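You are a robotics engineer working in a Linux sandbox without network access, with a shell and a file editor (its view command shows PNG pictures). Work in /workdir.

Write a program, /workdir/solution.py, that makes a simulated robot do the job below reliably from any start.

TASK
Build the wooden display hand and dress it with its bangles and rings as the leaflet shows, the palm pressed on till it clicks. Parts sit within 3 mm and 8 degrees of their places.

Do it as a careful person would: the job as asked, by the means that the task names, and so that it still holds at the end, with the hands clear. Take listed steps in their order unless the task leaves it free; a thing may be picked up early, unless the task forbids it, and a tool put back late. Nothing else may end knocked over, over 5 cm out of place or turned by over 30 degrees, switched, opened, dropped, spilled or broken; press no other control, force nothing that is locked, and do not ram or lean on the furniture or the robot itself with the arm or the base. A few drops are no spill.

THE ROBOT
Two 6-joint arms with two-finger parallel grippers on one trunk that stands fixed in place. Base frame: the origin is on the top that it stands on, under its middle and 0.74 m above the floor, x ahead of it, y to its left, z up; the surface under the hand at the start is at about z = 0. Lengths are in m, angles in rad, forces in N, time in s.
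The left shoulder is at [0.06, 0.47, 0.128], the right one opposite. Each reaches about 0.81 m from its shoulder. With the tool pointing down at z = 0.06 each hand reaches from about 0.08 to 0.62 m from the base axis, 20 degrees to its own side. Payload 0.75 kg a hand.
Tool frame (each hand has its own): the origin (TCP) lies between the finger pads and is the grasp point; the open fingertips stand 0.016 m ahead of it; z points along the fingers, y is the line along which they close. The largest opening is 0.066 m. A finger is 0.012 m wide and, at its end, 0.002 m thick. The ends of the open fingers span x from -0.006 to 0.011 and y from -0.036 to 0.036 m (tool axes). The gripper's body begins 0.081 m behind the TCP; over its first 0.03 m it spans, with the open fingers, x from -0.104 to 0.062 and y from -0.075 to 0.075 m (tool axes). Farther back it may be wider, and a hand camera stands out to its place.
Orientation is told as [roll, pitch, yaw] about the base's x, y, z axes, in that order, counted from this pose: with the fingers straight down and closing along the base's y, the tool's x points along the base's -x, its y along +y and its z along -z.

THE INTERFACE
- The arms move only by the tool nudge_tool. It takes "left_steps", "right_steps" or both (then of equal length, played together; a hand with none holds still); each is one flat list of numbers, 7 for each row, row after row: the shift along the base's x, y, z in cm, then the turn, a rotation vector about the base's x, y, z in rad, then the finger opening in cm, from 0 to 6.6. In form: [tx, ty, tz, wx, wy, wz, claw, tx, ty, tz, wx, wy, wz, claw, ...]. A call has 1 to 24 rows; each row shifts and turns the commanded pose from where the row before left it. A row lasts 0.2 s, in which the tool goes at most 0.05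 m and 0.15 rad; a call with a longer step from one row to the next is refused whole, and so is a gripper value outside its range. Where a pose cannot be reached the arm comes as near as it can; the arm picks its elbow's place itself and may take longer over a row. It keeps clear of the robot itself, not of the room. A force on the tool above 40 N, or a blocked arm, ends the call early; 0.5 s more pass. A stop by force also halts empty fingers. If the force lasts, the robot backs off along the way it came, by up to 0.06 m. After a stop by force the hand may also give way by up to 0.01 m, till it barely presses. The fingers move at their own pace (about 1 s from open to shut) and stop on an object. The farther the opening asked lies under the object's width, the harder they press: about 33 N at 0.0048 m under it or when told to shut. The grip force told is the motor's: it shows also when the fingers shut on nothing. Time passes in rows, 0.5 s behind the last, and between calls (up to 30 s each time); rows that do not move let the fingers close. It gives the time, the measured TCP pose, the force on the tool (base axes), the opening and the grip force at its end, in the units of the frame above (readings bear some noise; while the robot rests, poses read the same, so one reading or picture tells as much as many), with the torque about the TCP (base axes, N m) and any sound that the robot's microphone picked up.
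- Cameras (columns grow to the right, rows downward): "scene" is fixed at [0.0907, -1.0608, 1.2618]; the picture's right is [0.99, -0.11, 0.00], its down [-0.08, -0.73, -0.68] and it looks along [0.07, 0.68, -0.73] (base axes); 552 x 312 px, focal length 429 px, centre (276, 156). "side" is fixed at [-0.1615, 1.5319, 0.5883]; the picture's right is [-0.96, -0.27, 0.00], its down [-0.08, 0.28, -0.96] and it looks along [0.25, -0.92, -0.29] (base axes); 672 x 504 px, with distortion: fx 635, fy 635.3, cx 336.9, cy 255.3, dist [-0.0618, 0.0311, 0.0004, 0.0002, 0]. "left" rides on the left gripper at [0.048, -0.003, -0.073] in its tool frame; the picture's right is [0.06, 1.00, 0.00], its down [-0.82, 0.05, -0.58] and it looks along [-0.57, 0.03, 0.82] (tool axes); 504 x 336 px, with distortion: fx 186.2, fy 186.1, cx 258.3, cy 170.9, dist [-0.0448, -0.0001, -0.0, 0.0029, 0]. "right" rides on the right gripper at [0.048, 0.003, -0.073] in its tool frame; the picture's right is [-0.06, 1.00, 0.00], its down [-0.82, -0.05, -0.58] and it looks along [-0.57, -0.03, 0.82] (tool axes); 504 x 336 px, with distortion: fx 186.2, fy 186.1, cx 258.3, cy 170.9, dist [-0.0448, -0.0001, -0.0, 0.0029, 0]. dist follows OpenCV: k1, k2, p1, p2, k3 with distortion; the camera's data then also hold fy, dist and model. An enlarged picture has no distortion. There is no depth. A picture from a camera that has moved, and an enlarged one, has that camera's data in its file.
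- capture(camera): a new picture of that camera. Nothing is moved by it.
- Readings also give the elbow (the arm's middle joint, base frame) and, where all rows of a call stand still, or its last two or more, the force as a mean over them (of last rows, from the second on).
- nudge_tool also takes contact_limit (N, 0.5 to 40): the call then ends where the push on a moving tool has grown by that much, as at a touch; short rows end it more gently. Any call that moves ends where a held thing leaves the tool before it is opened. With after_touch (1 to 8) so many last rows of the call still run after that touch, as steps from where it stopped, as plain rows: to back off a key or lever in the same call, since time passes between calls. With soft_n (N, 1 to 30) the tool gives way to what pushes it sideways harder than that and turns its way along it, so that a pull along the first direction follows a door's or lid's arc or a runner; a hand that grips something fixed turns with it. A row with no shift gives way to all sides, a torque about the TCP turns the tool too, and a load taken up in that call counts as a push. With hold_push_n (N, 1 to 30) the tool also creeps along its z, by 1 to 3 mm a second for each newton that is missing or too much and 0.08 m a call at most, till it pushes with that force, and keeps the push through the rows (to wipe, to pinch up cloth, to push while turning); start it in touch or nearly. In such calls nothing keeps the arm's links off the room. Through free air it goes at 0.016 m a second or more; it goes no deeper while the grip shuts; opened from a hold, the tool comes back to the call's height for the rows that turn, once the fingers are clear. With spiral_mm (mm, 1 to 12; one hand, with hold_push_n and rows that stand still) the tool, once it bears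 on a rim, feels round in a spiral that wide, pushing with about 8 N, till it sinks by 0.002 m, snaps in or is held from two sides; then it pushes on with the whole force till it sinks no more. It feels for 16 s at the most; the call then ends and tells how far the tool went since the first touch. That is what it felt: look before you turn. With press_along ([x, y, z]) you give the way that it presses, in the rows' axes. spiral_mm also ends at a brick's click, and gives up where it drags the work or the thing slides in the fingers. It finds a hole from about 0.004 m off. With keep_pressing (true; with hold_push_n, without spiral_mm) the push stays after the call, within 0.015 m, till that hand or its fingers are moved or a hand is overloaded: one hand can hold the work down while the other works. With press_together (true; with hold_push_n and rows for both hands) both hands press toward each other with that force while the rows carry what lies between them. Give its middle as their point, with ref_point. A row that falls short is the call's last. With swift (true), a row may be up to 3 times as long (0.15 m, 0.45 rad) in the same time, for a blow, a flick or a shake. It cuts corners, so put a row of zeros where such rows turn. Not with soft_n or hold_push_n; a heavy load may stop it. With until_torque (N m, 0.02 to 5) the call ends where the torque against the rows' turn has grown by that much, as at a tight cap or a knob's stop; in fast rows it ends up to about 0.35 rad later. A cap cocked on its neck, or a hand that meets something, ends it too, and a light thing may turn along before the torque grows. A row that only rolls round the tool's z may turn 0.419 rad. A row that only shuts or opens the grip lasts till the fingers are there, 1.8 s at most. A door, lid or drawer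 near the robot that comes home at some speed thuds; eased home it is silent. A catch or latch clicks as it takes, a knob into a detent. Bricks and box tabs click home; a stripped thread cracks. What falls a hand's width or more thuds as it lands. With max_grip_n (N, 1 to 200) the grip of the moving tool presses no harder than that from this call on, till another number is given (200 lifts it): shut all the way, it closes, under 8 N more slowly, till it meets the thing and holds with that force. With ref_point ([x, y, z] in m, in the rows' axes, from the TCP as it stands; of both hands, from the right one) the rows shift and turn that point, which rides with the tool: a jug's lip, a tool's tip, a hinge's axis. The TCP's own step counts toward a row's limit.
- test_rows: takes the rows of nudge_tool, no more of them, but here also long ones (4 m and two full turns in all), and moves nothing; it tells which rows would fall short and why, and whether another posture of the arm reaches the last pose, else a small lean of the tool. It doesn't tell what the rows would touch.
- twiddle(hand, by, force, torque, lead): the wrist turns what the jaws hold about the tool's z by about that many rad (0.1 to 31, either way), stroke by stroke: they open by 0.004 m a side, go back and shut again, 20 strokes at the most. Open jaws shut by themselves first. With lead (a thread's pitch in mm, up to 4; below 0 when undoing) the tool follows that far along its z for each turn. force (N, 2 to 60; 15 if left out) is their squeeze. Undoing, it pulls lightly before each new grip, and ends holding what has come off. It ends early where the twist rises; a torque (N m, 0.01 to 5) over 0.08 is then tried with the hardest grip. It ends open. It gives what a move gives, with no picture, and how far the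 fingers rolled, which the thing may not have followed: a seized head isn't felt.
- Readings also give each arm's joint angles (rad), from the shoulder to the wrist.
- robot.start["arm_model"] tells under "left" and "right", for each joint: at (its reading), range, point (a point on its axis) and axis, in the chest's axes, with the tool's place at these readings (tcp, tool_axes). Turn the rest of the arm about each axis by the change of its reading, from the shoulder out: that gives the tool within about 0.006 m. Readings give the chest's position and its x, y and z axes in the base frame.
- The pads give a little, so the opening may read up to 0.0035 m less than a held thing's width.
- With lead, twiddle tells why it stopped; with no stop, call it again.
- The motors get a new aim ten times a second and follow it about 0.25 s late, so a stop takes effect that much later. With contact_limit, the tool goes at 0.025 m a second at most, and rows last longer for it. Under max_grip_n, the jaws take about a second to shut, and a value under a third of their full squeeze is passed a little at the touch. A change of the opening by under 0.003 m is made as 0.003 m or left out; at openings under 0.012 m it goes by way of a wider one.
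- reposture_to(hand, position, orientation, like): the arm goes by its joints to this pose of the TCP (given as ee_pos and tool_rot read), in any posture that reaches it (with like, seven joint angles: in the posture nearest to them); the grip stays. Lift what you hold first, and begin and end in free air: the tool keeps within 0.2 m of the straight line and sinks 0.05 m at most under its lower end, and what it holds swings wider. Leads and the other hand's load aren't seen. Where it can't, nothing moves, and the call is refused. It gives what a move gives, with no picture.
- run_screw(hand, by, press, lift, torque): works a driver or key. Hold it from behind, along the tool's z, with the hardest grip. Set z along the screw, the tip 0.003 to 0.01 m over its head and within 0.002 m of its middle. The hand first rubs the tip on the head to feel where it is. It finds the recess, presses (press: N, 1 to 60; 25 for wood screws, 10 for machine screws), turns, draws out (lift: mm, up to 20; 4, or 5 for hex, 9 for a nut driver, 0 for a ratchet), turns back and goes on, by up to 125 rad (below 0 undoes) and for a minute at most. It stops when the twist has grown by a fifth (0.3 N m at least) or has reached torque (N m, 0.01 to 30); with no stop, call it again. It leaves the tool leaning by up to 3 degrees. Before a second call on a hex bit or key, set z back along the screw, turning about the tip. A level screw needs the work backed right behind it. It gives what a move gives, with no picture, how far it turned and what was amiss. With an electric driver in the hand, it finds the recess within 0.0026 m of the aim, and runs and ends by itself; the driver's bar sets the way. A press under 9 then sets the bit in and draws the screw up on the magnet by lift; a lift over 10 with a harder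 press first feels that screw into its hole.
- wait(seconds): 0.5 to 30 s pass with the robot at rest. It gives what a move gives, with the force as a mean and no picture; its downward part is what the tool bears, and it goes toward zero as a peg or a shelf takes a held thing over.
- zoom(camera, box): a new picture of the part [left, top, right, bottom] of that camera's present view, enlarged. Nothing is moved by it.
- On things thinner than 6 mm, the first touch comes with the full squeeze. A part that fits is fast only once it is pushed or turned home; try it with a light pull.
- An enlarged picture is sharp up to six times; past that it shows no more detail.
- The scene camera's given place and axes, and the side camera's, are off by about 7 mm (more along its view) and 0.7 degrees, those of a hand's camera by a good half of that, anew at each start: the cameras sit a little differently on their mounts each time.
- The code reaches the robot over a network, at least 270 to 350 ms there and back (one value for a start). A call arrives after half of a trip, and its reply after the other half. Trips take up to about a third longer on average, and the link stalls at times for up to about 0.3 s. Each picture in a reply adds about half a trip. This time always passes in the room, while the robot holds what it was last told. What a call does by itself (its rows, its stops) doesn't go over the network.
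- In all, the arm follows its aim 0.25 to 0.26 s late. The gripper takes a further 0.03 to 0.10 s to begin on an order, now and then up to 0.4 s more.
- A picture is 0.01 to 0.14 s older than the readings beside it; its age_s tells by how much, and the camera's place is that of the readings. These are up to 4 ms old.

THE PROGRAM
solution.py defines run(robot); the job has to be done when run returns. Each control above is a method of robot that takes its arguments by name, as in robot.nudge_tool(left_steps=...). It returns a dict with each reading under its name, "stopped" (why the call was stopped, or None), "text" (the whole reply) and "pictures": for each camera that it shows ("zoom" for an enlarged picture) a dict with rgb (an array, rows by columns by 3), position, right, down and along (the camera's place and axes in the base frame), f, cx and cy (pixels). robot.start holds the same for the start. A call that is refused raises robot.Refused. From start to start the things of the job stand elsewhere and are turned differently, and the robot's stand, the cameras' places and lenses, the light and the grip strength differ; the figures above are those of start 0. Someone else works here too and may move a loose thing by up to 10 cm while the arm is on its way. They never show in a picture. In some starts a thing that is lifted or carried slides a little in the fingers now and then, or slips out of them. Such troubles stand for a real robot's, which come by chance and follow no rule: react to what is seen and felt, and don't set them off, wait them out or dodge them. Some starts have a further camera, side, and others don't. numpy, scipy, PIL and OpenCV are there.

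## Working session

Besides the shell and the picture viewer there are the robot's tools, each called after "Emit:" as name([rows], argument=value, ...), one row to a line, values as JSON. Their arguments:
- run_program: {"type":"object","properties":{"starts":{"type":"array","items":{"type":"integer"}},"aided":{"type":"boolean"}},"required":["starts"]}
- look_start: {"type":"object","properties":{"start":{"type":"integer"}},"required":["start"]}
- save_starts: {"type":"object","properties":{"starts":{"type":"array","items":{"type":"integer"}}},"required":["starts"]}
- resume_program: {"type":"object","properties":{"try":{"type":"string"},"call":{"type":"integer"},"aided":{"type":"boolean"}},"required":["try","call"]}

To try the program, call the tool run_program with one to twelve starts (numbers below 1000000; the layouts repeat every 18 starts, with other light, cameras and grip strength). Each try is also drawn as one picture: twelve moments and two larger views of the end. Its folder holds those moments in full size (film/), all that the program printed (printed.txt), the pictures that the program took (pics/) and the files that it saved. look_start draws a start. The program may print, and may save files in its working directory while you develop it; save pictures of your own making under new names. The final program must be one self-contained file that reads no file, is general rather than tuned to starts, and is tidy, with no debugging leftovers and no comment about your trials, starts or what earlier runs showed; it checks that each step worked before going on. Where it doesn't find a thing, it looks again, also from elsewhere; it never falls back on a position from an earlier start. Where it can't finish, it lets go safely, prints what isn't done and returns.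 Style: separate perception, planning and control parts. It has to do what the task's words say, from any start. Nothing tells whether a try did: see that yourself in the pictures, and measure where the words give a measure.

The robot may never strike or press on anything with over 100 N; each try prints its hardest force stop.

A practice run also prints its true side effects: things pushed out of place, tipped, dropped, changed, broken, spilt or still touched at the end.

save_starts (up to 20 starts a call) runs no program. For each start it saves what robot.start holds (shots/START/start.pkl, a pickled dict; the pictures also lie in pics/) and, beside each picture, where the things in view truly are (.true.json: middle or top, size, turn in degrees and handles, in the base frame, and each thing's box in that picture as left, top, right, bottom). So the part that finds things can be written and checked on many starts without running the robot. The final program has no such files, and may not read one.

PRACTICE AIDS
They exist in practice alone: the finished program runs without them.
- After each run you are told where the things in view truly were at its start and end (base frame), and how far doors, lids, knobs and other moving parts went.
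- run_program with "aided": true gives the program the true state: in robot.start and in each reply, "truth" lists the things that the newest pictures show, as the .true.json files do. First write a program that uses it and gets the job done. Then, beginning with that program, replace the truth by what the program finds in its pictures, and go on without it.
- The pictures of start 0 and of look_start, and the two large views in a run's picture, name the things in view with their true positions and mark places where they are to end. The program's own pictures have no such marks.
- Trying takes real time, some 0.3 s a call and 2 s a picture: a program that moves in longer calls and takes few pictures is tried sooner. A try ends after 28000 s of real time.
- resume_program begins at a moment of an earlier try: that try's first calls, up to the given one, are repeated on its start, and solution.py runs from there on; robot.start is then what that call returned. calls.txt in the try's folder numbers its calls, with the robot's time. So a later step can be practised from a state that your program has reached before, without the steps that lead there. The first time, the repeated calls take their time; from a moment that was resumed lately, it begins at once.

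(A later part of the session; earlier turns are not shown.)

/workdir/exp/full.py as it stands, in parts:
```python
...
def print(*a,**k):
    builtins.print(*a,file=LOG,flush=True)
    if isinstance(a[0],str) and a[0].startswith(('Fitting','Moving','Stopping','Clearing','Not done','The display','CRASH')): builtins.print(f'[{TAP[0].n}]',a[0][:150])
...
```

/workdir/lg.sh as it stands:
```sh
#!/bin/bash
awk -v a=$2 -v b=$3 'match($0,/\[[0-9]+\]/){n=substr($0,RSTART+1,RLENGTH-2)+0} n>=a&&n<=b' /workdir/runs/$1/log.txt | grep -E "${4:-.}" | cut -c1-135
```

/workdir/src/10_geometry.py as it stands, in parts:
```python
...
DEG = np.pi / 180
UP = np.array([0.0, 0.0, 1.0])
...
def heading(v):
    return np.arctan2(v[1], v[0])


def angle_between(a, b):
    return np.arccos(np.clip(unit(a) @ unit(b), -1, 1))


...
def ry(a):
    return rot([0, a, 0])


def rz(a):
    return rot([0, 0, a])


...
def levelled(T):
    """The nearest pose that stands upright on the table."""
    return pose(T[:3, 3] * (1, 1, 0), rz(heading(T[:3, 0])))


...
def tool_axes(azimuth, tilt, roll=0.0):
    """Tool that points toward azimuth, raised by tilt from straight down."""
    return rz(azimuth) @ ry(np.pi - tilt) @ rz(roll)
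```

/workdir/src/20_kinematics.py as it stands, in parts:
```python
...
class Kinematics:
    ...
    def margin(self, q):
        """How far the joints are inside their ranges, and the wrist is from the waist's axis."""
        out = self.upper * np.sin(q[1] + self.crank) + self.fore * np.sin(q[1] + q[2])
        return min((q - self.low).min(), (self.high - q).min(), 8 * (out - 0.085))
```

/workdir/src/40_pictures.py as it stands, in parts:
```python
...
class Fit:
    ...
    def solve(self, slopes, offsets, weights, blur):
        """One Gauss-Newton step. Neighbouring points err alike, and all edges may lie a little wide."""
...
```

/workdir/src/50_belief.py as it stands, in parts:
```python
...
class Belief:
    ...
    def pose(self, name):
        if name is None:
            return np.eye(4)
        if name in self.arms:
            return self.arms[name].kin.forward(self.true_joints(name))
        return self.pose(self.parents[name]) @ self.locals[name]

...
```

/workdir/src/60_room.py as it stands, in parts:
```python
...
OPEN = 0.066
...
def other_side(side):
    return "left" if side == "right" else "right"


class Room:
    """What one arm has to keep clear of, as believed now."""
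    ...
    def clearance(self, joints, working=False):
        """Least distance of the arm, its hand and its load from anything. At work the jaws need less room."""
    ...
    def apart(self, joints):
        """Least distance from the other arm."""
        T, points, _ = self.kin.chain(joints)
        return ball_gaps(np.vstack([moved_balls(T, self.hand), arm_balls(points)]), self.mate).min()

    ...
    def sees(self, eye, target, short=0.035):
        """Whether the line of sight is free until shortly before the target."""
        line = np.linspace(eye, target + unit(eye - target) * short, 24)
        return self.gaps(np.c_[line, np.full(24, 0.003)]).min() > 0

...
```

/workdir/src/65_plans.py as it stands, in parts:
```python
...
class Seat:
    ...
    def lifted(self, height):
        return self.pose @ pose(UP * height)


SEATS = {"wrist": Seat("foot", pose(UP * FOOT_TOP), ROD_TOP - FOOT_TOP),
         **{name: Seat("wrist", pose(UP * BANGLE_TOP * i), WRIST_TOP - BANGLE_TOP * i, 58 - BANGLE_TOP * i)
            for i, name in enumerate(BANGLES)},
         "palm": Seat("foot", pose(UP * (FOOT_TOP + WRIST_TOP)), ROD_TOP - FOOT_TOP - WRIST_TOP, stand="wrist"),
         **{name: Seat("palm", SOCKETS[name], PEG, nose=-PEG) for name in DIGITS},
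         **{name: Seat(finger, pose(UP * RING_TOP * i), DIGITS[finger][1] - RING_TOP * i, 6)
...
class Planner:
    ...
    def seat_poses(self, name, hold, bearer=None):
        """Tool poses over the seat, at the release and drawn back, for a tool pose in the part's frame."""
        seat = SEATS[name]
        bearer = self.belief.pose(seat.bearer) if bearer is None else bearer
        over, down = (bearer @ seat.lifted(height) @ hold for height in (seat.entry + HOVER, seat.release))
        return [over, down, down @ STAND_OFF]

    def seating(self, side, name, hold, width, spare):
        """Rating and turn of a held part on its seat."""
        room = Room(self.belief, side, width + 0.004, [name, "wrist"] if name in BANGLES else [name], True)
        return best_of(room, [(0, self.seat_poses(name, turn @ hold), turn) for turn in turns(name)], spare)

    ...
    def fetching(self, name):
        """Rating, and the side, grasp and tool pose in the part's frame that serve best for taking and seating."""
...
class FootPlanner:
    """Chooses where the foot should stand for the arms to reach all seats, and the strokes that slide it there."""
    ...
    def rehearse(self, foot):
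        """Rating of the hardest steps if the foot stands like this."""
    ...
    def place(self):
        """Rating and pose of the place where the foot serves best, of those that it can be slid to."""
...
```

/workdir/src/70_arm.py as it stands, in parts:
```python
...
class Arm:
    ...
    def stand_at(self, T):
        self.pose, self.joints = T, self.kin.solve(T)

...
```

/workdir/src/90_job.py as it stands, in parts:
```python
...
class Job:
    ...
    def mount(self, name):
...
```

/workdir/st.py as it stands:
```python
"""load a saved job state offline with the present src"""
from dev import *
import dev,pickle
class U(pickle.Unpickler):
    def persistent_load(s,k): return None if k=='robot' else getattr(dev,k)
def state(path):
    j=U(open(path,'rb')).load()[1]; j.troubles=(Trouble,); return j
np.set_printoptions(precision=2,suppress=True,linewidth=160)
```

```bash
cd /workdir && cat src/50_belief.py src/10_geometry.py src/20_kinematics.py
```

```text
# ======================================================================================
# Perception: what is believed about the arms, the cameras and the things
# ======================================================================================


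def spread(shift, turn):
    """Standard deviations of a twist, from mm and degrees (one value, or one for each axis)."""
    return np.r_[np.broadcast_to(shift, 3) * MM, np.broadcast_to(turn, 3) * DEG]


def adjoint(T):
    R = T[:3, :3]
    return np.block([[R, np.cross(T[:3, 3], R.T).T], [np.zeros((3, 3)), R]])


class Belief:
    """A Kalman filter over the joints' errors and a tree of poses that hangs on the table and the hands."""

    OFFSET = np.array([1, 1, 1, 3, 3, 2]) * DEG
    GIVE = np.array([0, 2, 3, 15, 15, 0]) * 1e-3
    SLACK = np.array([2, 2.5, 3, 6, 6, 4]) * 1e-3

    def __init__(self, arms):
        self.arms = arms
        self.cov = np.zeros((0, 0))
        self.spans, self.parents, self.locals = {}, {}, {}
        self.missing = []
        self.errors = {side: np.zeros(18) for side in arms}
        self.joints = {side: arm.joints for side, arm in arms.items()}
        for side in arms:
            self.grow(side, np.r_[self.OFFSET, self.GIVE, self.SLACK])

    def __contains__(self, name):
        """Whether the place of a thing, and of all that it rests on, is known."""
        known = name in self.locals and name not in self.missing
        return known and (self.parents[name] not in KIT or self.parents[name] in self)

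    def grow(self, name, deviations):
        n = len(self.cov)
        self.spans[name] = span = slice(n, n + len(deviations))
        self.cov = np.pad(self.cov, (0, len(deviations)))
        self.cov[span, span] = np.diag(deviations ** 2)

    def things(self):
        return [name for name in self.locals if name in KIT and name in self]

    def lacks_parts(self):
        return any(name not in SCENERY for name in self.missing)

    def root(self, name):
        """The hand that a thing hangs on, or None."""
        while name in self.locals:
            name = self.parents[name]
        return name

    def bearers(self, name):
        """All that a thing rests on or hangs from, the lowest first."""
        parent = self.parents.get(name)
        return [] if parent is None else [*self.bearers(parent), parent]

    def resting_on(self, bearer):
        return [name for name in self.things() if bearer in self.bearers(name)]

    def put(self, name, parent, local, deviations, pivot=None):
        """Believe a pose afresh. The deviations are along the parent's axes."""
        if name not in self.spans:
            self.grow(name, np.zeros(6))
        self.cov[self.spans[name]] = 0
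        self.cov[:, self.spans[name]] = 0
        self.parents[name], self.locals[name] = parent, local
        self.loosen(name, deviations, pivot)

    def loosen(self, name, deviations, pivot=None):
        """The thing may have moved this much, turning about a point of its parent."""
        local, span = self.locals[name], self.spans[name]
        A = adjoint(inverse(local) @ pose(local[:3, 3] if pivot is None else pivot))
        self.cov[span, span] += A @ np.diag(deviations ** 2) @ A.T

    def hang(self, name, parent, deviations, pivot=None):
        self.put(name, parent, self.between(parent, name), deviations, pivot)

    def supposing(self, name, place):
        """A belief to plan with, in which a thing rests on the table at another place."""
        other = copy(self)
        other.locals, other.parents = {**self.locals, name: place}, {**self.parents, name: None}
        return other

    def turn(self, name, angle):
        """Turn a thing about its own axis and keep what is known of its place."""
        change, span = pose((0, 0, 0), rz(angle)), self.spans[name]
        A = adjoint(inverse(change))
        self.locals[name] = self.locals[name] @ change
        self.cov[span] = A @ self.cov[span]
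        self.cov[:, span] = self.cov[:, span] @ A.T

    def rename(self, old, new):
        """Deal the same names out anew."""
        for table in (self.spans, self.parents, self.locals):
            table.update(dict(zip(new, [table[name] for name in old])))

    def error_map(self, side, joints):
        """Joint errors are an offset, a bend under the arm's weight and slack that changes with the posture."""
        return np.hstack([np.eye(6), np.diag(self.arms[side].kin.burden(joints)), np.eye(6)])

    def joint_error(self, side, joints):
        return self.error_map(side, joints) @ self.errors[side]

    def true_joints(self, side):
        joints = self.arms[side].joints
        return joints + self.joint_error(side, joints)

    def pose(self, name):
        if name is None:
            return np.eye(4)
        if name in self.arms:
            return self.arms[name].kin.forward(self.true_joints(name))
        return self.pose(self.parents[name]) @ self.locals[name]

    def between(self, a, b):
        return inverse(self.pose(a)) @ self.pose(b)

    def middle(self, name):
        return apply(self.pose(name), KIT[name].shape.middle)

    def motion(self, name):
        """How each unknown moves a frame, as a twist in the base frame."""
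        J = np.zeros((6, len(self.cov)))
        while name in self.locals:
            J[:, self.spans[name]] = adjoint(self.pose(name))
            name = self.parents[name]
        if name is not None:
            _, points, axes = self.arms[name].kin.chain(self.true_joints(name))
            J[:, self.spans[name]] = np.c_[np.cross(points, axes), axes].T @ self.error_map(name, self.arms[name].joints)
        return J

    def relative(self, a, b):
        return adjoint(inverse(self.pose(b))) @ (self.motion(b) - self.motion(a))

    def doubt(self, a, b):
        """Covariance of b's pose as seen from a, in b's frame."""
        J = self.relative(a, b)
        return J @ self.cov @ J.T

    def unsettle(self):
        """Trust less what has been learnt so far."""
        for side in self.arms:
            self.cov[self.spans[side], self.spans[side]] += np.diag(np.r_[self.OFFSET, self.GIVE, self.SLACK] / 4) ** 2
        for name in self.things():
            if self.parents[name] is None:
                self.loosen(name, spread((3, 3, 0), (0, 0, 1)))

    def age(self):
        """Let the slack change by as much as the arms have moved."""
        for side, arm in self.arms.items():
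            moved = np.abs(arm.joints - self.joints[side]).max()
            self.joints[side] = arm.joints
            keep = np.exp(-moved / 0.6)
            span = slice(self.spans[side].stop - 6, self.spans[side].stop)
            self.errors[side] = self.errors[side] * np.r_[np.ones(12), np.full(6, keep)]
            self.cov[span] *= keep
            self.cov[:, span] *= keep
            self.cov[span, span] += np.diag((1 - keep ** 2) * self.SLACK ** 2 + 0.4e-3 ** 2)

    def absorb(self, name, fit):
        """Take in what a fit tells about a thing's pose in a camera."""
        camera, change = fit.picture.camera, np.zeros(len(self.cov))
        errors, locals_ = dict(self.errors), dict(self.locals)
        for _ in range(2):
            J = self.relative(camera, name)
            gap = pose_twist(inverse(self.between(camera, name)) @ fit.placed) + J @ change
            gain = self.cov @ J.T @ np.linalg.inv(np.eye(6) + fit.information @ J @ self.cov @ J.T)
            change = gain @ (fit.pull + fit.information @ gap)
            self.errors = {k: v + change[self.spans[k]] for k, v in errors.items()}
            self.locals = {k: v @ twist_pose(change[self.spans[k]]) for k, v in locals_.items()}
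        self.cov = self.cov - gain @ fit.information @ J @ self.cov
        self.cov = (self.cov + self.cov.T) / 2


from copy import copy
from itertools import chain

import cv2
import numpy as np
from scipy.optimize import linear_sum_assignment
from scipy.spatial import ConvexHull
from scipy.spatial.distance import cdist
from scipy.spatial.transform import Rotation

# ======================================================================================
# Geometry
# ======================================================================================

MM = 1e-3
DEG = np.pi / 180
UP = np.array([0.0, 0.0, 1.0])


def unit(v):
    v = np.asarray(v, float)
    return v / np.maximum(np.linalg.norm(v, axis=-1, keepdims=True), 1e-12)


def norm(v):
    return np.linalg.norm(v, axis=-1)


def wrap(angle):
    return (angle + np.pi) % (2 * np.pi) - np.pi


def heading(v):
    return np.arctan2(v[1], v[0])


def angle_between(a, b):
    return np.arccos(np.clip(unit(a) @ unit(b), -1, 1))


def rot(vector):
    """Rotation matrix of a rotation vector."""
    return cv2.Rodrigues(np.asarray(vector, float))[0]


def rotvec(matrix):
    return Rotation.from_matrix(matrix[:3, :3]).as_rotvec()


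def rx(a):
    return rot([a, 0, 0])


def ry(a):
    return rot([0, a, 0])


def rz(a):
    return rot([0, 0, a])


def swing(a, b):
    """The least rotation that takes direction a to direction b."""
    return rot(unit(np.cross(a, b)) * angle_between(a, b))


def pose(position=(0, 0, 0), rotation=None):
    T = np.eye(4)
    T[:3, 3] = position
    if rotation is not None:
        T[:3, :3] = rotation
    return T


def inverse(T):
    return pose(-T[:3, :3].T @ T[:3, 3], T[:3, :3].T)


def apply(T, points):
    return np.asarray(points, float) @ T[:3, :3].T + T[:3, 3]


def shifted(T, shift):
    return pose(T[:3, 3] + shift, T[:3, :3])


def levelled(T):
    """The nearest pose that stands upright on the table."""
    return pose(T[:3, 3] * (1, 1, 0), rz(heading(T[:3, 0])))


def twist_pose(twist):
    """Pose of a six-vector: shift, then rotation vector."""
    return pose(twist[:3], rot(twist[3:]))


def pose_twist(T):
    return np.r_[T[:3, 3], rotvec(T)]


def step_between(A, B):
    """Shift and turn, in base axes, that lead from pose A to pose B."""
    return np.r_[B[:3, 3] - A[:3, 3], rotvec(B[:3, :3] @ A[:3, :3].T)]


def stepped(T, step):
    return pose(T[:3, 3] + step[:3], rot(step[3:]) @ T[:3, :3])


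def tool_axes(azimuth, tilt, roll=0.0):
    """Tool that points toward azimuth, raised by tilt from straight down."""
    return rz(azimuth) @ ry(np.pi - tilt) @ rz(roll)


# ======================================================================================
# Kinematics
# ======================================================================================


class Kinematics:
    """One arm: waist, shoulder, elbow, forearm roll, wrist bend, tool roll."""

    def __init__(self, model, chest):
        used = [0, 1, 3, 4, 5, 6]
        points = np.array(model["point"])[used]
        mirror = np.sign(model["axis"][0][2])
        self.used = used
        self.sign = np.array([mirror, 1, 1, mirror, 1, mirror])
        self.shoulder = points[1] + chest
        upper = points[2] - points[1]
        at = np.array(model["at"])[used] * self.sign
        self.upper = norm(upper)
        self.fore = norm(points[4] - points[2])
        self.hand = norm(np.array(model["tcp"]) - points[4])
        self.crank = np.arctan2(upper @ rz(at[0])[:, 0], upper[2]) - at[1]
        self.low, self.high = np.array(model["range"])[used].T + np.array([[0.06], [-0.06]])
        self.low[2] = self.crank + 0.25
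        self.low[4] = 0.2

    def chain(self, q):
        """Tool pose, a point on each joint's axis, and the axes."""
        waist = rz(q[0])
        elbow = self.shoulder + waist @ ry(q[1] + self.crank)[:, 2] * self.upper
        forearm = waist @ ry(q[1] + q[2]) @ rz(q[3])
        wrist = elbow + forearm[:, 2] * self.fore
        tool = forearm @ ry(q[4]) @ rz(q[5])
        points = np.array([self.shoulder, self.shoulder, elbow, wrist, wrist, wrist])
        axes = np.array([UP, waist[:, 1], waist[:, 1], forearm[:, 2], forearm[:, 1], tool[:, 2]])
        return pose(wrist + tool[:, 2] * self.hand, tool), points, axes

    def forward(self, q):
        return self.chain(q)[0]

    def jacobian(self, q):
        T, points, axes = self.chain(q)
        return np.hstack([np.cross(axes, T[:3, 3] - points), axes]).T

    def burden(self, q, pull=(0, 0, 0)):
        """About the torque on each joint from the arm's weight and from the force that the hand pulls with."""
        T, points, axes = self.chain(q)
        forces = ((8 * UP, points[1:3].mean(0), 2), (7.5 * UP, points[2:4].mean(0), 4),
                  (6.5 * UP, points[3] + T[:3, 2] * 0.075, 6), (pull, T[:3, 3], 6))
        return sum((np.cross(force, at - points) * axes).sum(1) * (np.arange(6) < n) for force, at, n in forces)

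    def solve(self, T):
        """Joint angles for a tool pose, whatever the joints' ranges."""
        reach = T[:3, 3] - T[:3, 2] * self.hand - self.shoulder
        a, b, d = self.upper, self.fore, norm(reach)
        bend = np.arccos(np.clip((d * d - a * a - b * b) / (2 * a * b), -1, 1))
        lean = np.arctan2(norm(reach[:2]), reach[2]) - np.arctan2(b * np.sin(bend), a + b * np.cos(bend))
        waist = heading(reach)
        W = (rz(waist) @ ry(lean + bend)).T @ T[:3, :3]
        return np.array([waist, lean - self.crank, bend + self.crank, np.arctan2(W[1, 2], W[0, 2]),
                         np.arccos(np.clip(W[2, 2], -1, 1)), np.arctan2(W[2, 1], -W[2, 0])])

    def margin(self, q):
        """How far the joints are inside their ranges, and the wrist is from the waist's axis."""
        out = self.upper * np.sin(q[1] + self.crank) + self.fore * np.sin(q[1] + q[2])
        return min((q - self.low).min(), (self.high - q).min(), 8 * (out - 0.085))
```

```bash
cd /workdir && grep -E "SURVEYED|SLID|Moving|Fitting|Stopping|=====" runs/029_start125/log.txt | cut -c1-420; cat > t23.py <<'E'
from st import *
j=state('runs/029_start125/state494.pkl'); B=j.belief
print(j.done, B.pose('foot')[:3,3], heading(B.pose('foot')[:3,0])/DEG)
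r,c=j.work.planner.fetching('silver ring'); print(r,c[0],angle_between(c[1].pose[:3,2],-UP)/DEG)
j=state('runs/029_start125/state75.pkl'); B=j.belief
fp=FootPlanner(B); print(fp.rehearse(levelled(B.pose('foot')))); r,g=fp.place(); print(r,g[:3,3],heading(g[:3,0])/DEG)
E
python3 t23.py
```

```text
SURVEYED 30 ['foot [350.  34.] -96', 'board [225. 252.] -105', 'palm [ 370. -164.] 22', 'red bangle [ 212. -245.] -0', 'white bangle [ 102. -130.] -0', 'leaflet [502. 393.] -97', 'wrist [180. -29.] 0', 'green bangle [ 394. -327.] -9', 'thumb [168.  46.] -0'] [-0.96, -0.37, 0.99] [-86, 0, 86, -43, 0, 70, -70]
SLIDE right [350.  33.] -95 -> [280.  40.] -170 tilt 25 z 54
SLID [277.  39.] -169
===== wrist
===== red bangle
===== white bangle
===== green bangle
===== palm
===== thumb
===== index
===== middle
===== third
===== little
===== gold ring
===== silver ring
Fitting the silver ring: there is no free view of the work.
Fitting the silver ring: there is no free view of the work.
Fitting the silver ring: there is no free view of the work.
Fitting the silver ring: there is no free view of the work.
Fitting the silver ring: there is no free view of the work.
Fitting the silver ring: there is no free view of the work.
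Fitting the silver ring: there is no free view of the work.
Fitting the silver ring: there is no free view of the work.
Stopping: the silver ring could not be fitted.
['wrist', 'red bangle', 'white bangle', 'green bangle', 'palm', 'thumb', 'index', 'middle', 'third', 'little', 'gold ring'] [ 0.35  0.08 -0.  ] -172.2901814485467
2.628865541499403 left 19.999999999999993
3.090648819019383
3.090648819019383 [ 0.35  0.08 -0.  ] -173.00290593964047
```

View /workdir/runs/029_start125/film.png

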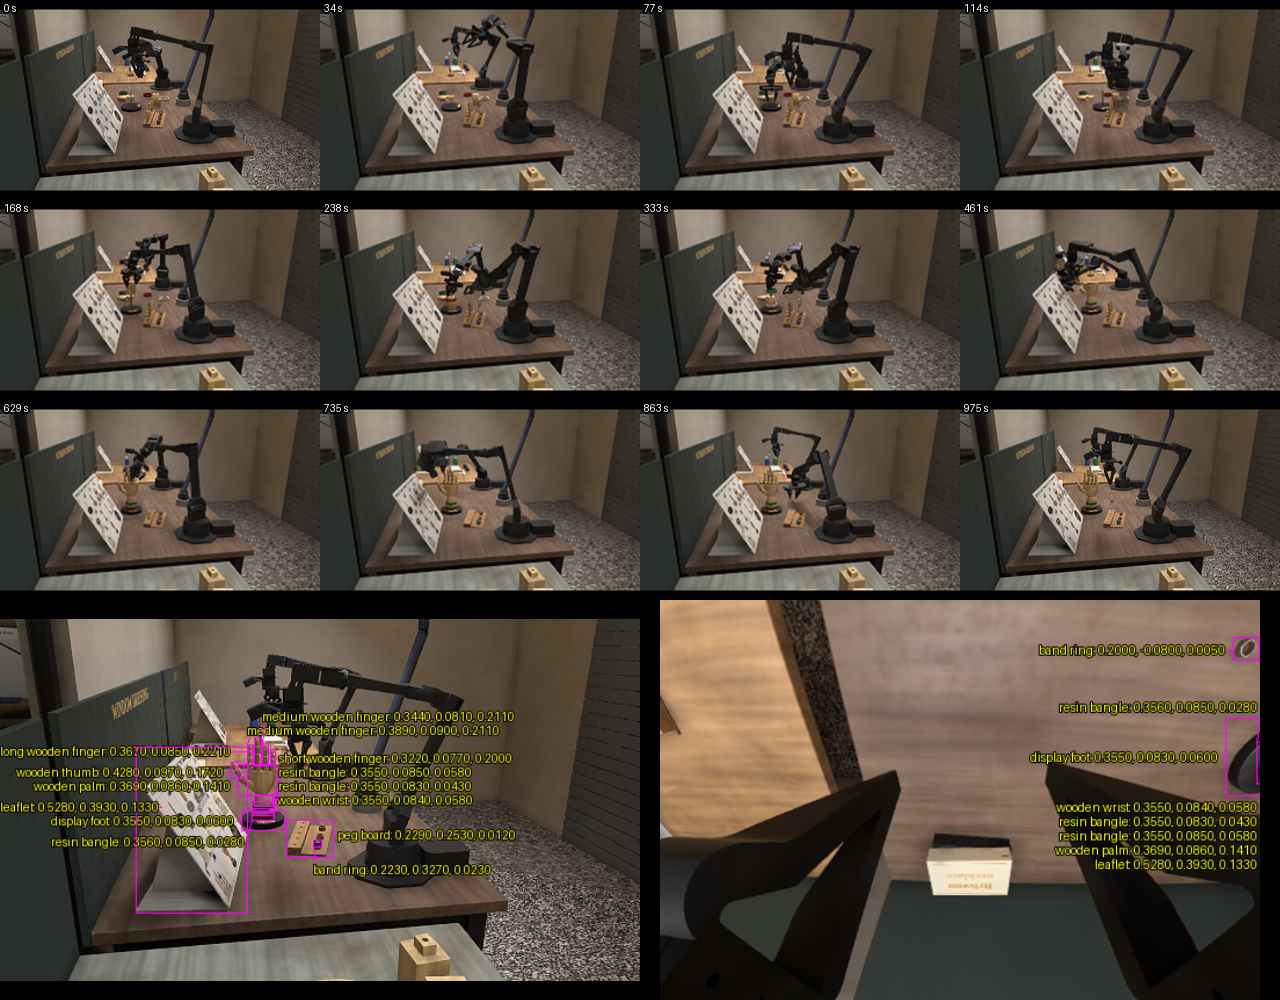

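```bash
cd /workdir && ./lg.sh 029_start125 30 76 "foot|SLID|REPLY" | head -50; ./lg.sh 029_start125 494 530 | head -50
```

```text
SURVEYED 30 ['foot [350.  34.] -96', 'board [225. 252.] -105', 'palm [ 370. -164.] 22', 'red bangle [ 212. -245.] -0', 'white bangle [ 
    [32] l foot: ok sup 0.92 sh 1.00 sur 1.6 d [ 1.3 -0.4 -1.5] -> [350.3  33.4  -0.2] [  0.   -0.1 -95.6]
    [32] l foot: ok sup 0.90 sh 1.00 sur 0.8 d [ 0.1  0.1 -0.2] -> [350.4  33.4  -0.2] [  0.   -0.1 -95.1]
SLIDE right [350.  33.] -95 -> [280.  40.] -170 tilt 25 z 54
    [35] r foot: ok sup 0.94 sh 0.91 sur 2.5 d [ 1.5 11.5  2. ] -> [350.9  34.3  -0.4] [  0.   -0.1 -95. ]
    [36] r foot: ok sup 0.95 sh 1.00 sur 1.2 d [-0.2 -0.1  0.2] -> [351.2  34.8  -0.3] [  0.   -0.1 -96. ]
    [38] r foot: ok sup 0.96 sh 0.91 sur 0.8 d [0.  0.2 0.3] -> [351.5  34.8  -0.3] [  0.   -0.1 -95.9]
SLID [277.  39.] -169
    [69] l foot: NO sup 0.04 sh 1.00 sur 1.3 d [8.2 1.9 1.3] -> [277.5  39.1   0. ] [  -0.    -0.  -169.2]
    [72] l foot: NO sup 0.12 sh 1.00 sur 3.1 d [-14.8  -9.    4.7] -> [277.5  39.1   0. ] [  -0.    -0.  -169.2]
    [75] GUESS foot x24 sup 0.97 sh 1.00 sur 2.1 score 623 at [352.3  83.8  -0.5] [   0.2   -0.5 -173. ] 0.4s
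    [75] l foot: ok sup 0.96 sh 1.00 sur 0.5 d [-0.1 -0.  -0.2] -> [352.1  84.5  -0.1] [   0.2   -0.4 -173. ]
    [494] MOVED palm
    [494] l palm: ok sup 0.88 sh 0.45 sur 2.0 d [-0.1  3.9  1.9] -> [ 1.1 -1.3 95.8] [ 1.8 -0.   3.6]
    [494] MOVED index
    [494] l index: ok sup 0.92 sh 0.77 sur 3.2 d [-1.7 -2.5 -0.4] -> [-36.1  -2.5  89.7] [-2.2  0.4  3.3]
    [494] GUESS gold ring x3 sup 0.87 sh 0.77 sur 1.3 score 115 at [388.  97. 185.] [   1.    -1.7 -165.5] 0.1s
DONE gold ring [-0.5  0.7  0.4] 1.5 TRUE None
===== silver ring
STATE 494
  [495] 742s l reach.go.travel rows 22 F [ 0.2 -1.4  5.6] lead [-2  3 -3  3 -1  2] op 45.9
    [496] l foot: ok sup 1.00 sh 0.36 sur 1.0 d [-0.6  1.3  0.7] -> [355.1  84.2  -0.9] [   0.2    0.1 -172.3]
    [496] l board: ok sup 0.93 sh 0.79 sur 1.4 d [ 0.6  0.4 -0.1] -> [225.8 254.4   0.2] [   0.2   -0.  -104.9]
    [497] MOVED silver ring
    [497] l silver ring: ok sup 0.95 sh 0.90 sur 0.8 d [ 0.   0.2 -0.1] -> [ 70.1 -25.8  17.9] [-1.6  0.1 -0. ]
  [498] 744s l take.grasp.line rows 4 F [-0.3 -1.   5.6] lead [-4  7 -6  7  3 -2] op 32.6
    [499] l silver ring: ok sup 0.96 sh 0.90 sur 0.3 d [ 0.2 -0.1 -0.1] -> [ 70.1 -25.8  17.9] [-1.6  0.2  0.1]
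  [500] 746s l take.grasp.settle rows 2 F [-0.9 -1.6  5.2] lead [ 1  2 -1  3 -3  0] op 32.6
  [501] 747s l take.grasp.settle rows 2 F [-1.4  0.9  4.9] lead [-1  4 -1 12 -6 -7] op 32.6
  [502] 748s l take.grasp.settle rows 2 F [ 0.9 -3.4  3.6] lead [-3  1 -2  7 -4 -4] op 32.6
  [503] 750s l take.grasp.settle rows 2 F [ 0.7 -0.7  4. ] lead [-2  3 -3 -2 -4  5] op 32.6
  [504] 752s l take.grasp.line rows 6 F [-0.3 -1.9  5.6] lead [ 0  3 -1  8 -1 -7] op 32.6
  [505] 754s l take.grasp.grip rows 1 F [-0.8  1.   1.6] lead [ -1   0  -2  10  -1 -12] op 22.1
  [506] 756s l take.shift.line rows 7 F [-1.1  0.1 -7.6] lead [ -2 -24 -18   3   6   3] op 22.1
  [507] 757s l take.shift.line rows 4 F [-0.4 -0.4 -6.8] lead [ -1 -23 -19   2   6   2] op 22.1
    [508] l silver ring: ok sup 0.85 sh 0.98 sur 0.6 d [-0.3 -0.4 -0.2] -> [ 4.9  0.  18.5] [ 116.6 -117.5  -19.7]
  [509] 761s l reach.go.travel rows 11 F [ -8.6  13.9 -12.2] lead [  0   4 -30   2  12   3] op 22.1
Fitting the silver ring: there is no free view of the work.
  [510] 763s l mount.recover.grip rows 1 F [-7.5 12.5 -9.6] lead [ -1   2 -26   2  10   2] op 22.1
  [511] 765s l recover.shift.line rows 8 F [-6.4 11.  -9.2] lead [ -3   7 -35  10  16   8] op 22.1
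  [512] 767s l reach.go.travel rows 5 F [  8.8 -15.7   9.3] lead [ -6 -34  -9   3  -1   2] op 22.1
Fitting the silver ring: there is no free view of the work.
  [513] 769s l mount.recover.grip rows 1 F [  8.8 -14.3   9. ] lead [ -5 -33 -10   3   0   3] op 22.1
  [514] 771s l recover.shift.line rows 8 F [ -9.1  14.9 -13.3] lead [ -5   1 -23  11   5   8] op 22.1
  [515] 778s r park.go.travel rows 20 F [6.9 1.5 5.4] lead [  5 -14  16  -8 -12  -1] op 65.6
  [516] 782s l reach.go.travel rows 14 F [ 1.1 -3.   3.9] lead [ -4  -1 -10  -2   1   5] op 22.1
  [517] 785s l mount.lay_down.line rows 14 F [ 1.  -3.5  2.9] lead [ -3   1 -13   1   2  -1] op 22.1
  [518] 787s l lay_down.let_go.grip rows 1 F [-4.2  5.7  6.1] lead [  6   2 -14  11   2  -2] op 41.5
  [519] 789s l lay_down.let_go.line rows 8 F [  2.5 -13.1  -2.3] lead [  1 -40 -10   0   7   0] op 42.2
  [520] 791s l withdraw.go.travel rows 7 F [-0.4  1.5 -6. ] lead [  0 -41 -18  -3  -4   7] op 42.2
  [521] 795s r reach.go.travel rows 12 F [ 2.  -0.1  3.8] lead [  5  12  -1   5 -11  -8] op 65.6
    [522] r silver ring: ok sup 0.86 sh 1.00 sur 0.6 d [-1.4 -1.  -1.1] -> [199.8 -78.2  -0.2] [   1.1    0.3 -165.1]
  [523] 799s r park.go.travel rows 11 F [ 0.5  0.9 -6.5] lead [ 13 -13  -4 -11 -10  13] op 65.6
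  [524] 801s l reach.go.travel rows 7 F [ 1.4 -3.   4.4] lead [ -3  -3  -2   1 -12  -3] op 44.9
    [526] l silver ring: ok sup 0.97 sh 1.00 sur 1.6 d [ 0.4  2.5 -2.3] -> [200.5 -81.5  -1.1] [   0.7    0.7 -164.9]
  [527] 804s l take.grasp.line rows 4 F [-2.5 12.2  2.2] lead [  1  -1 -24   1  -2  -2] op 32.3
    [528] l silver ring: ok sup 0.84 sh 1.00 sur 0.8 d [ 0.2 -0.6  0.4] -> [200.2 -81.1  -0.9] [   0.6    1.  -164.9]
  [529] 806s l take.grasp.settle rows 2 F [ 0.1 -1.7  4.1] lead [  0  -3  -5   2 -10   1] op 32.3
  [530] 807s l take.grasp.settle rows 2 F [ 0.4 -3.   4.3] lead [ 0 -1 -7  2 -6  3] op 32.3
```

```bash
cd /workdir && ./lg.sh 029_start125 39 70 | cut -c1-120 | head -40
```

```text
  [39] 70s r slide.grasp.settle rows 2 F [0.  0.8 3.4] lead [  3   3   6  -8 -18  10] op 29.9
  [40] 72s r slide.grasp.settle rows 2 F [ 0.3 -1.3  3.8] lead [  6   0   6  -5 -22   8] op 29.9
  [41] 73s r slide.grasp.settle rows 2 F [-0.2  0.5  3. ] lead [  6   0   3  -5 -21   1] op 29.9
  [42] 77s r slide.grasp.line rows 17 F [ -6.9 -11.9   0.5] lead [  6   3 -22 -11  -6   7] op 29.9
  [43] 78s r slide.grasp.settle rows 2 F [ 2.5  2.1 -4.1] lead [  6 -43  -8  -9 -14  10] op 29.9
  [44] 80s r slide.grasp.settle rows 2 F [-0.1  1.1  2.1] lead [  5  -2   6  -9 -12  12] op 29.9
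  [45] 81s r slide.grasp.settle rows 2 F [3.4 2.8 3.6] lead [  1  -3   3 -10 -12  12] op 29.9
  [46] 82s r slide.grasp.settle rows 2 F [-1.8 -0.9 -6.6] lead [  1 -42 -10  -9 -11   8] op 29.9
  [47] 83s r slide.grasp.grip rows 1 F [ 0.1  0.6 -6.3] lead [  3 -41 -10 -10 -10  19] op 4.8
  [48] 84s r slide.drag.bear rows 2 F [-2.8  4.1 -6.6] lead [-16 -51  -7  -9 -25   6] op 4.8
  [49] 86s r slide.drag.line rows 4 F [10.1 18.2 -1.8] lead [ -9 -63   1 -19 -22  33] op 5.4
  [50] 88s r slide.drag.bear rows 2 F [ 7.5 -1.6 -4.3] lead [ 21 -47 -15   6 -13  19] op 5.1
  [51] 89s r slide.drag.line rows 5 F [17.7  5.6  0.1] lead [ 46 -58  -7   9 -16  16] op 5.1
  [52] 90s r slide.drag.bear rows 2 F [ 0.9  9.6 -0.2] lead [-11 -16  -4 -14  -2  -3] op 4.8
  [53] 92s r slide.drag.line rows 4 F [ 6.5 13.1 -6.2] lead [ -5 -51  -4 -16   4  34] op 5.4
  [54] 93s r slide.drag.bear rows 2 F [ 5.6  3.3 -5.7] lead [ 14 -46 -16  -8 -18  24] op 4.8
  [55] 95s r slide.drag.line rows 6 F [ -0.9 -21.8  -0.3] lead [ 26   3 -35   2   4  33] op 5.1
  [56] 96s r slide.drag.bear rows 2 F [-1.8 10.3  5. ] lead [-17 -17  -6 -21  -5  16] op 4.8
  [57] 99s r slide.drag.line rows 6 F [  2.3  16.4 -11.6] lead [-22 -54  -8 -18   8  22] op 5.1
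  [58] 100s r slide.drag.bear rows 2 F [ 7.7  3.7 -9.4] lead [ 15 -45 -19  -3 -17  12] op 4.8
  [59] 102s r slide.drag.line rows 5 F [  1.3 -23.2   0.4] lead [ 28   2 -33  10  -4  30] op 5.1
  [60] 103s r slide.drag.bear rows 2 F [ 2.8 15.4  2.1] lead [ -6 -17  -5 -10   2   5] op 4.8
  [61] 105s r slide.drag.line rows 5 F [  6.5  22.4 -11.4] lead [ -5 -57  -3   0  13  18] op 4.8
  [62] 106s r slide.drag.bear rows 2 F [  3.9   0.7 -10.2] lead [ 18 -46 -19 -11 -14  15] op 5.1
  [63] 107s r slide.drag.line rows 1 F [ -5.2 -27.2   1.1] lead [ 11   5 -35   6 -11  20] op 5.1
  [64] 108s r _sl.slide.bear rows 2 F [ 2.2 10.1  7.8] lead [ 2 -9 -2  1 -9  2] op 4.8
  [65] 110s r slide.let_go.grip rows 1 F [1.7 4.  0.4] lead [  1 -10  -1   4 -10  -1] op 36.7
  [66] 114s r slide.let_go.line rows 14 F [-0.4 -1.9 -7.1] lead [  1 -30 -28   1  11  -1] op 36.7
SLID [277.  39.] -169
  [67] 116s r withdraw.go.travel rows 5 F [ 0.3 -2.7 -6.4] lead [  0 -33 -16   1   2  -1] op 36.7
  [68] 119s l reach.go.travel rows 11 F [0.9 0.1 4.6] lead [-4 -4 -2 -7 -8 -1] op 66.0
    [69] l foot: NO sup 0.04 sh 1.00 sur 1.3 d [8.2 1.9 1.3] -> [277.5  39.1   0. ] [  -0.    -0.  -169.2]
  [70] 124s r park.go.travel rows 17 F [8.5 2.2 4. ] lead [  4 -18  15   1 -10   4] op 36.7
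```

```bash
cd /workdir && cat > t23.py <<'E'
from st import *
j=state('runs/029_start125/state494.pkl'); B=j.belief; P=j.work.planner
name='silver ring'
r,(side,g,hold)=P.fetching(name)
turn=P.seating(side,name,g.pose,g.width,0.0)[1]
poses=P.seat_poses(name,turn@g.pose); seat=SEATS[name]
mouth=B.pose(seat.bearer)@seat.lifted(seat.entry)@pose(seat.nose)
arm=j.arms[side]; arm.stand_at(poses[0]); print(poses[0])
mate=other_side(side)
room=Room(B,mate,OPEN,reserved=[arm.kin.solve(T) for T in poses])
target=mouth[:3,3]; mount=B.locals[mate+' camera']; kin=room.kin
base=heading(target-kin.shoulder); rows=[]
for az in base+np.arange(-180,180,15)*DEG:
  for sl in np.arange(5,106,10)*DEG:
    s=tool_axes(az,sl)
    for roll in (0,np.pi/2,-np.pi/2,.9*np.pi,-.9*np.pi):
      R=s@rz(roll)@ry(17*DEG)
      for d in (0.17,0.22,0.28,0.36,0.44):
        eye=target-s[:,2]*d; q=kin.solve(pose(eye-R@mount[:3,3],R))
        if kin.margin(q)>0.08: rows.append(((az-base)/DEG,sl/DEG,roll,d,room.clearance(q),room.apart(q),room.sees(eye,target),room.sees(eye,target,0.06)))
rows=np.array(rows); print(len(rows),(rows[:,4]>.03).sum(),((rows[:,4]>.03)&(rows[:,5]>.042)).sum(),rows[:,6].sum(),rows[:,7].sum())
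print(rows[(rows[:,6]>0)&(rows[:,4]>.02)][:40])
E
python3 t23.py
```

```text
[[-0.92 -0.2   0.34  0.34]
 [-0.2   0.98  0.04  0.09]
 [-0.35 -0.03 -0.94  0.3 ]
 [ 0.    0.    0.    1.  ]]
1222 605 551 267.0 359.0
[[-60.    95.     0.     0.22   0.03   0.03   1.     1.  ]
 [-60.    95.    -2.83   0.17   0.03   0.03   1.     1.  ]
 [-60.   105.     2.83   0.17   0.03   0.03   1.     1.  ]
 [-45.    95.     0.     0.22   0.03   0.03   1.     1.  ]
 [-45.    95.     1.57   0.22   0.03   0.03   1.     1.  ]
 [-45.    95.     1.57   0.28   0.06   0.09   1.     1.  ]
 [-45.   105.     1.57   0.22   0.04   0.04   1.     1.  ]
 [-45.   105.     1.57   0.28   0.05   0.1    1.     1.  ]
 [-45.   105.     2.83   0.17   0.02   0.02   1.     1.  ]
 [-45.   105.    -2.83   0.17   0.02   0.03   1.     1.  ]
 [-30.    85.     0.     0.22   0.03   0.03   1.     1.  ]
 [-30.    85.     0.     0.28   0.07   0.07   1.     1.  ]
 [-30.    85.     0.     0.36   0.06   0.15   1.     1.  ]
 [-30.    85.     0.     0.44   0.06   0.23   1.     1.  ]
 [-30.    85.     1.57   0.22   0.04   0.04   1.     1.  ]
 [-30.    85.     1.57   0.28   0.08   0.09   1.     1.  ]
 [-30.    85.     1.57   0.36   0.07   0.16   1.     1.  ]
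 [-30.    85.     1.57   0.44   0.06   0.23   1.     1.  ]
 [-30.    85.    -1.57   0.22   0.02   0.02   1.     1.  ]
 [-30.    85.     2.83   0.22   0.04   0.04   1.     1.  ]
 [-30.    85.     2.83   0.28   0.07   0.1    1.     1.  ]
 [-30.    85.     2.83   0.36   0.05   0.17   1.     1.  ]
 [-30.    85.     2.83   0.44   0.06   0.24   1.     1.  ]
 [-30.    85.    -2.83   0.22   0.03   0.03   1.     1.  ]
 [-30.    85.    -2.83   0.28   0.04   0.09   1.     1.  ]
 [-30.    85.    -2.83   0.44   0.04   0.24   1.     1.  ]
 [-30.    95.     0.     0.22   0.03   0.03   1.     1.  ]
 [-30.    95.     0.     0.28   0.07   0.09   1.     1.  ]
 [-30.    95.     0.     0.36   0.04   0.17   1.     1.  ]
 [-30.    95.     0.     0.44   0.06   0.24   1.     1.  ]
 [-30.    95.     1.57   0.22   0.05   0.05   1.     1.  ]
 [-30.    95.     1.57   0.28   0.07   0.1    1.     1.  ]
 [-30.    95.     1.57   0.36   0.07   0.17   1.     1.  ]
 [-30.    95.     1.57   0.44   0.06   0.25   1.     1.  ]
 [-30.    95.     2.83   0.22   0.05   0.05   1.     1.  ]
 [-30.    95.     2.83   0.28   0.05   0.1    1.     1.  ]
 [-30.    95.     2.83   0.36   0.03   0.18   1.     1.  ]
 [-30.    95.     2.83   0.44   0.04   0.26   1.     1.  ]
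 [-30.    95.    -2.83   0.22   0.04   0.04   1.     1.  ]
 [-30.    95.    -2.83   0.44   0.03   0.25   1.     1.  ]]
```

```bash
cd /workdir && sed -i 's/arm=j.arms\[side\]; arm.stand_at/arm=j.arms[side]; arm.opening=.0221; arm.stand_at/' t23.py && sed -i 's/\[:40\])/[:12])/' t23.py && python3 t23.py
```

```text
[[-0.92 -0.2   0.34  0.34]
 [-0.2   0.98  0.04  0.09]
 [-0.35 -0.03 -0.94  0.3 ]
 [ 0.    0.    0.    1.  ]]
1222 623 554 101.0 621.0
[[-60.    95.     0.     0.22   0.03   0.03   1.     1.  ]
 [-60.    95.    -2.83   0.17   0.03   0.03   1.     1.  ]
 [-60.   105.     2.83   0.17   0.03   0.03   1.     1.  ]
 [-45.    95.     0.     0.22   0.03   0.03   1.     1.  ]
 [-45.    95.     1.57   0.22   0.03   0.03   1.     1.  ]
 [-45.    95.     1.57   0.28   0.06   0.09   1.     1.  ]
 [-45.    95.     2.83   0.17   0.02   0.02   1.     1.  ]
 [-45.   105.     1.57   0.22   0.04   0.04   1.     1.  ]
 [-45.   105.     1.57   0.28   0.05   0.1    1.     1.  ]
 [-45.   105.     2.83   0.17   0.03   0.03   1.     1.  ]
 [-45.   105.    -2.83   0.17   0.02   0.03   1.     1.  ]
 [ 45.    35.    -2.83   0.28   0.03   0.03   1.     1.  ]]
```

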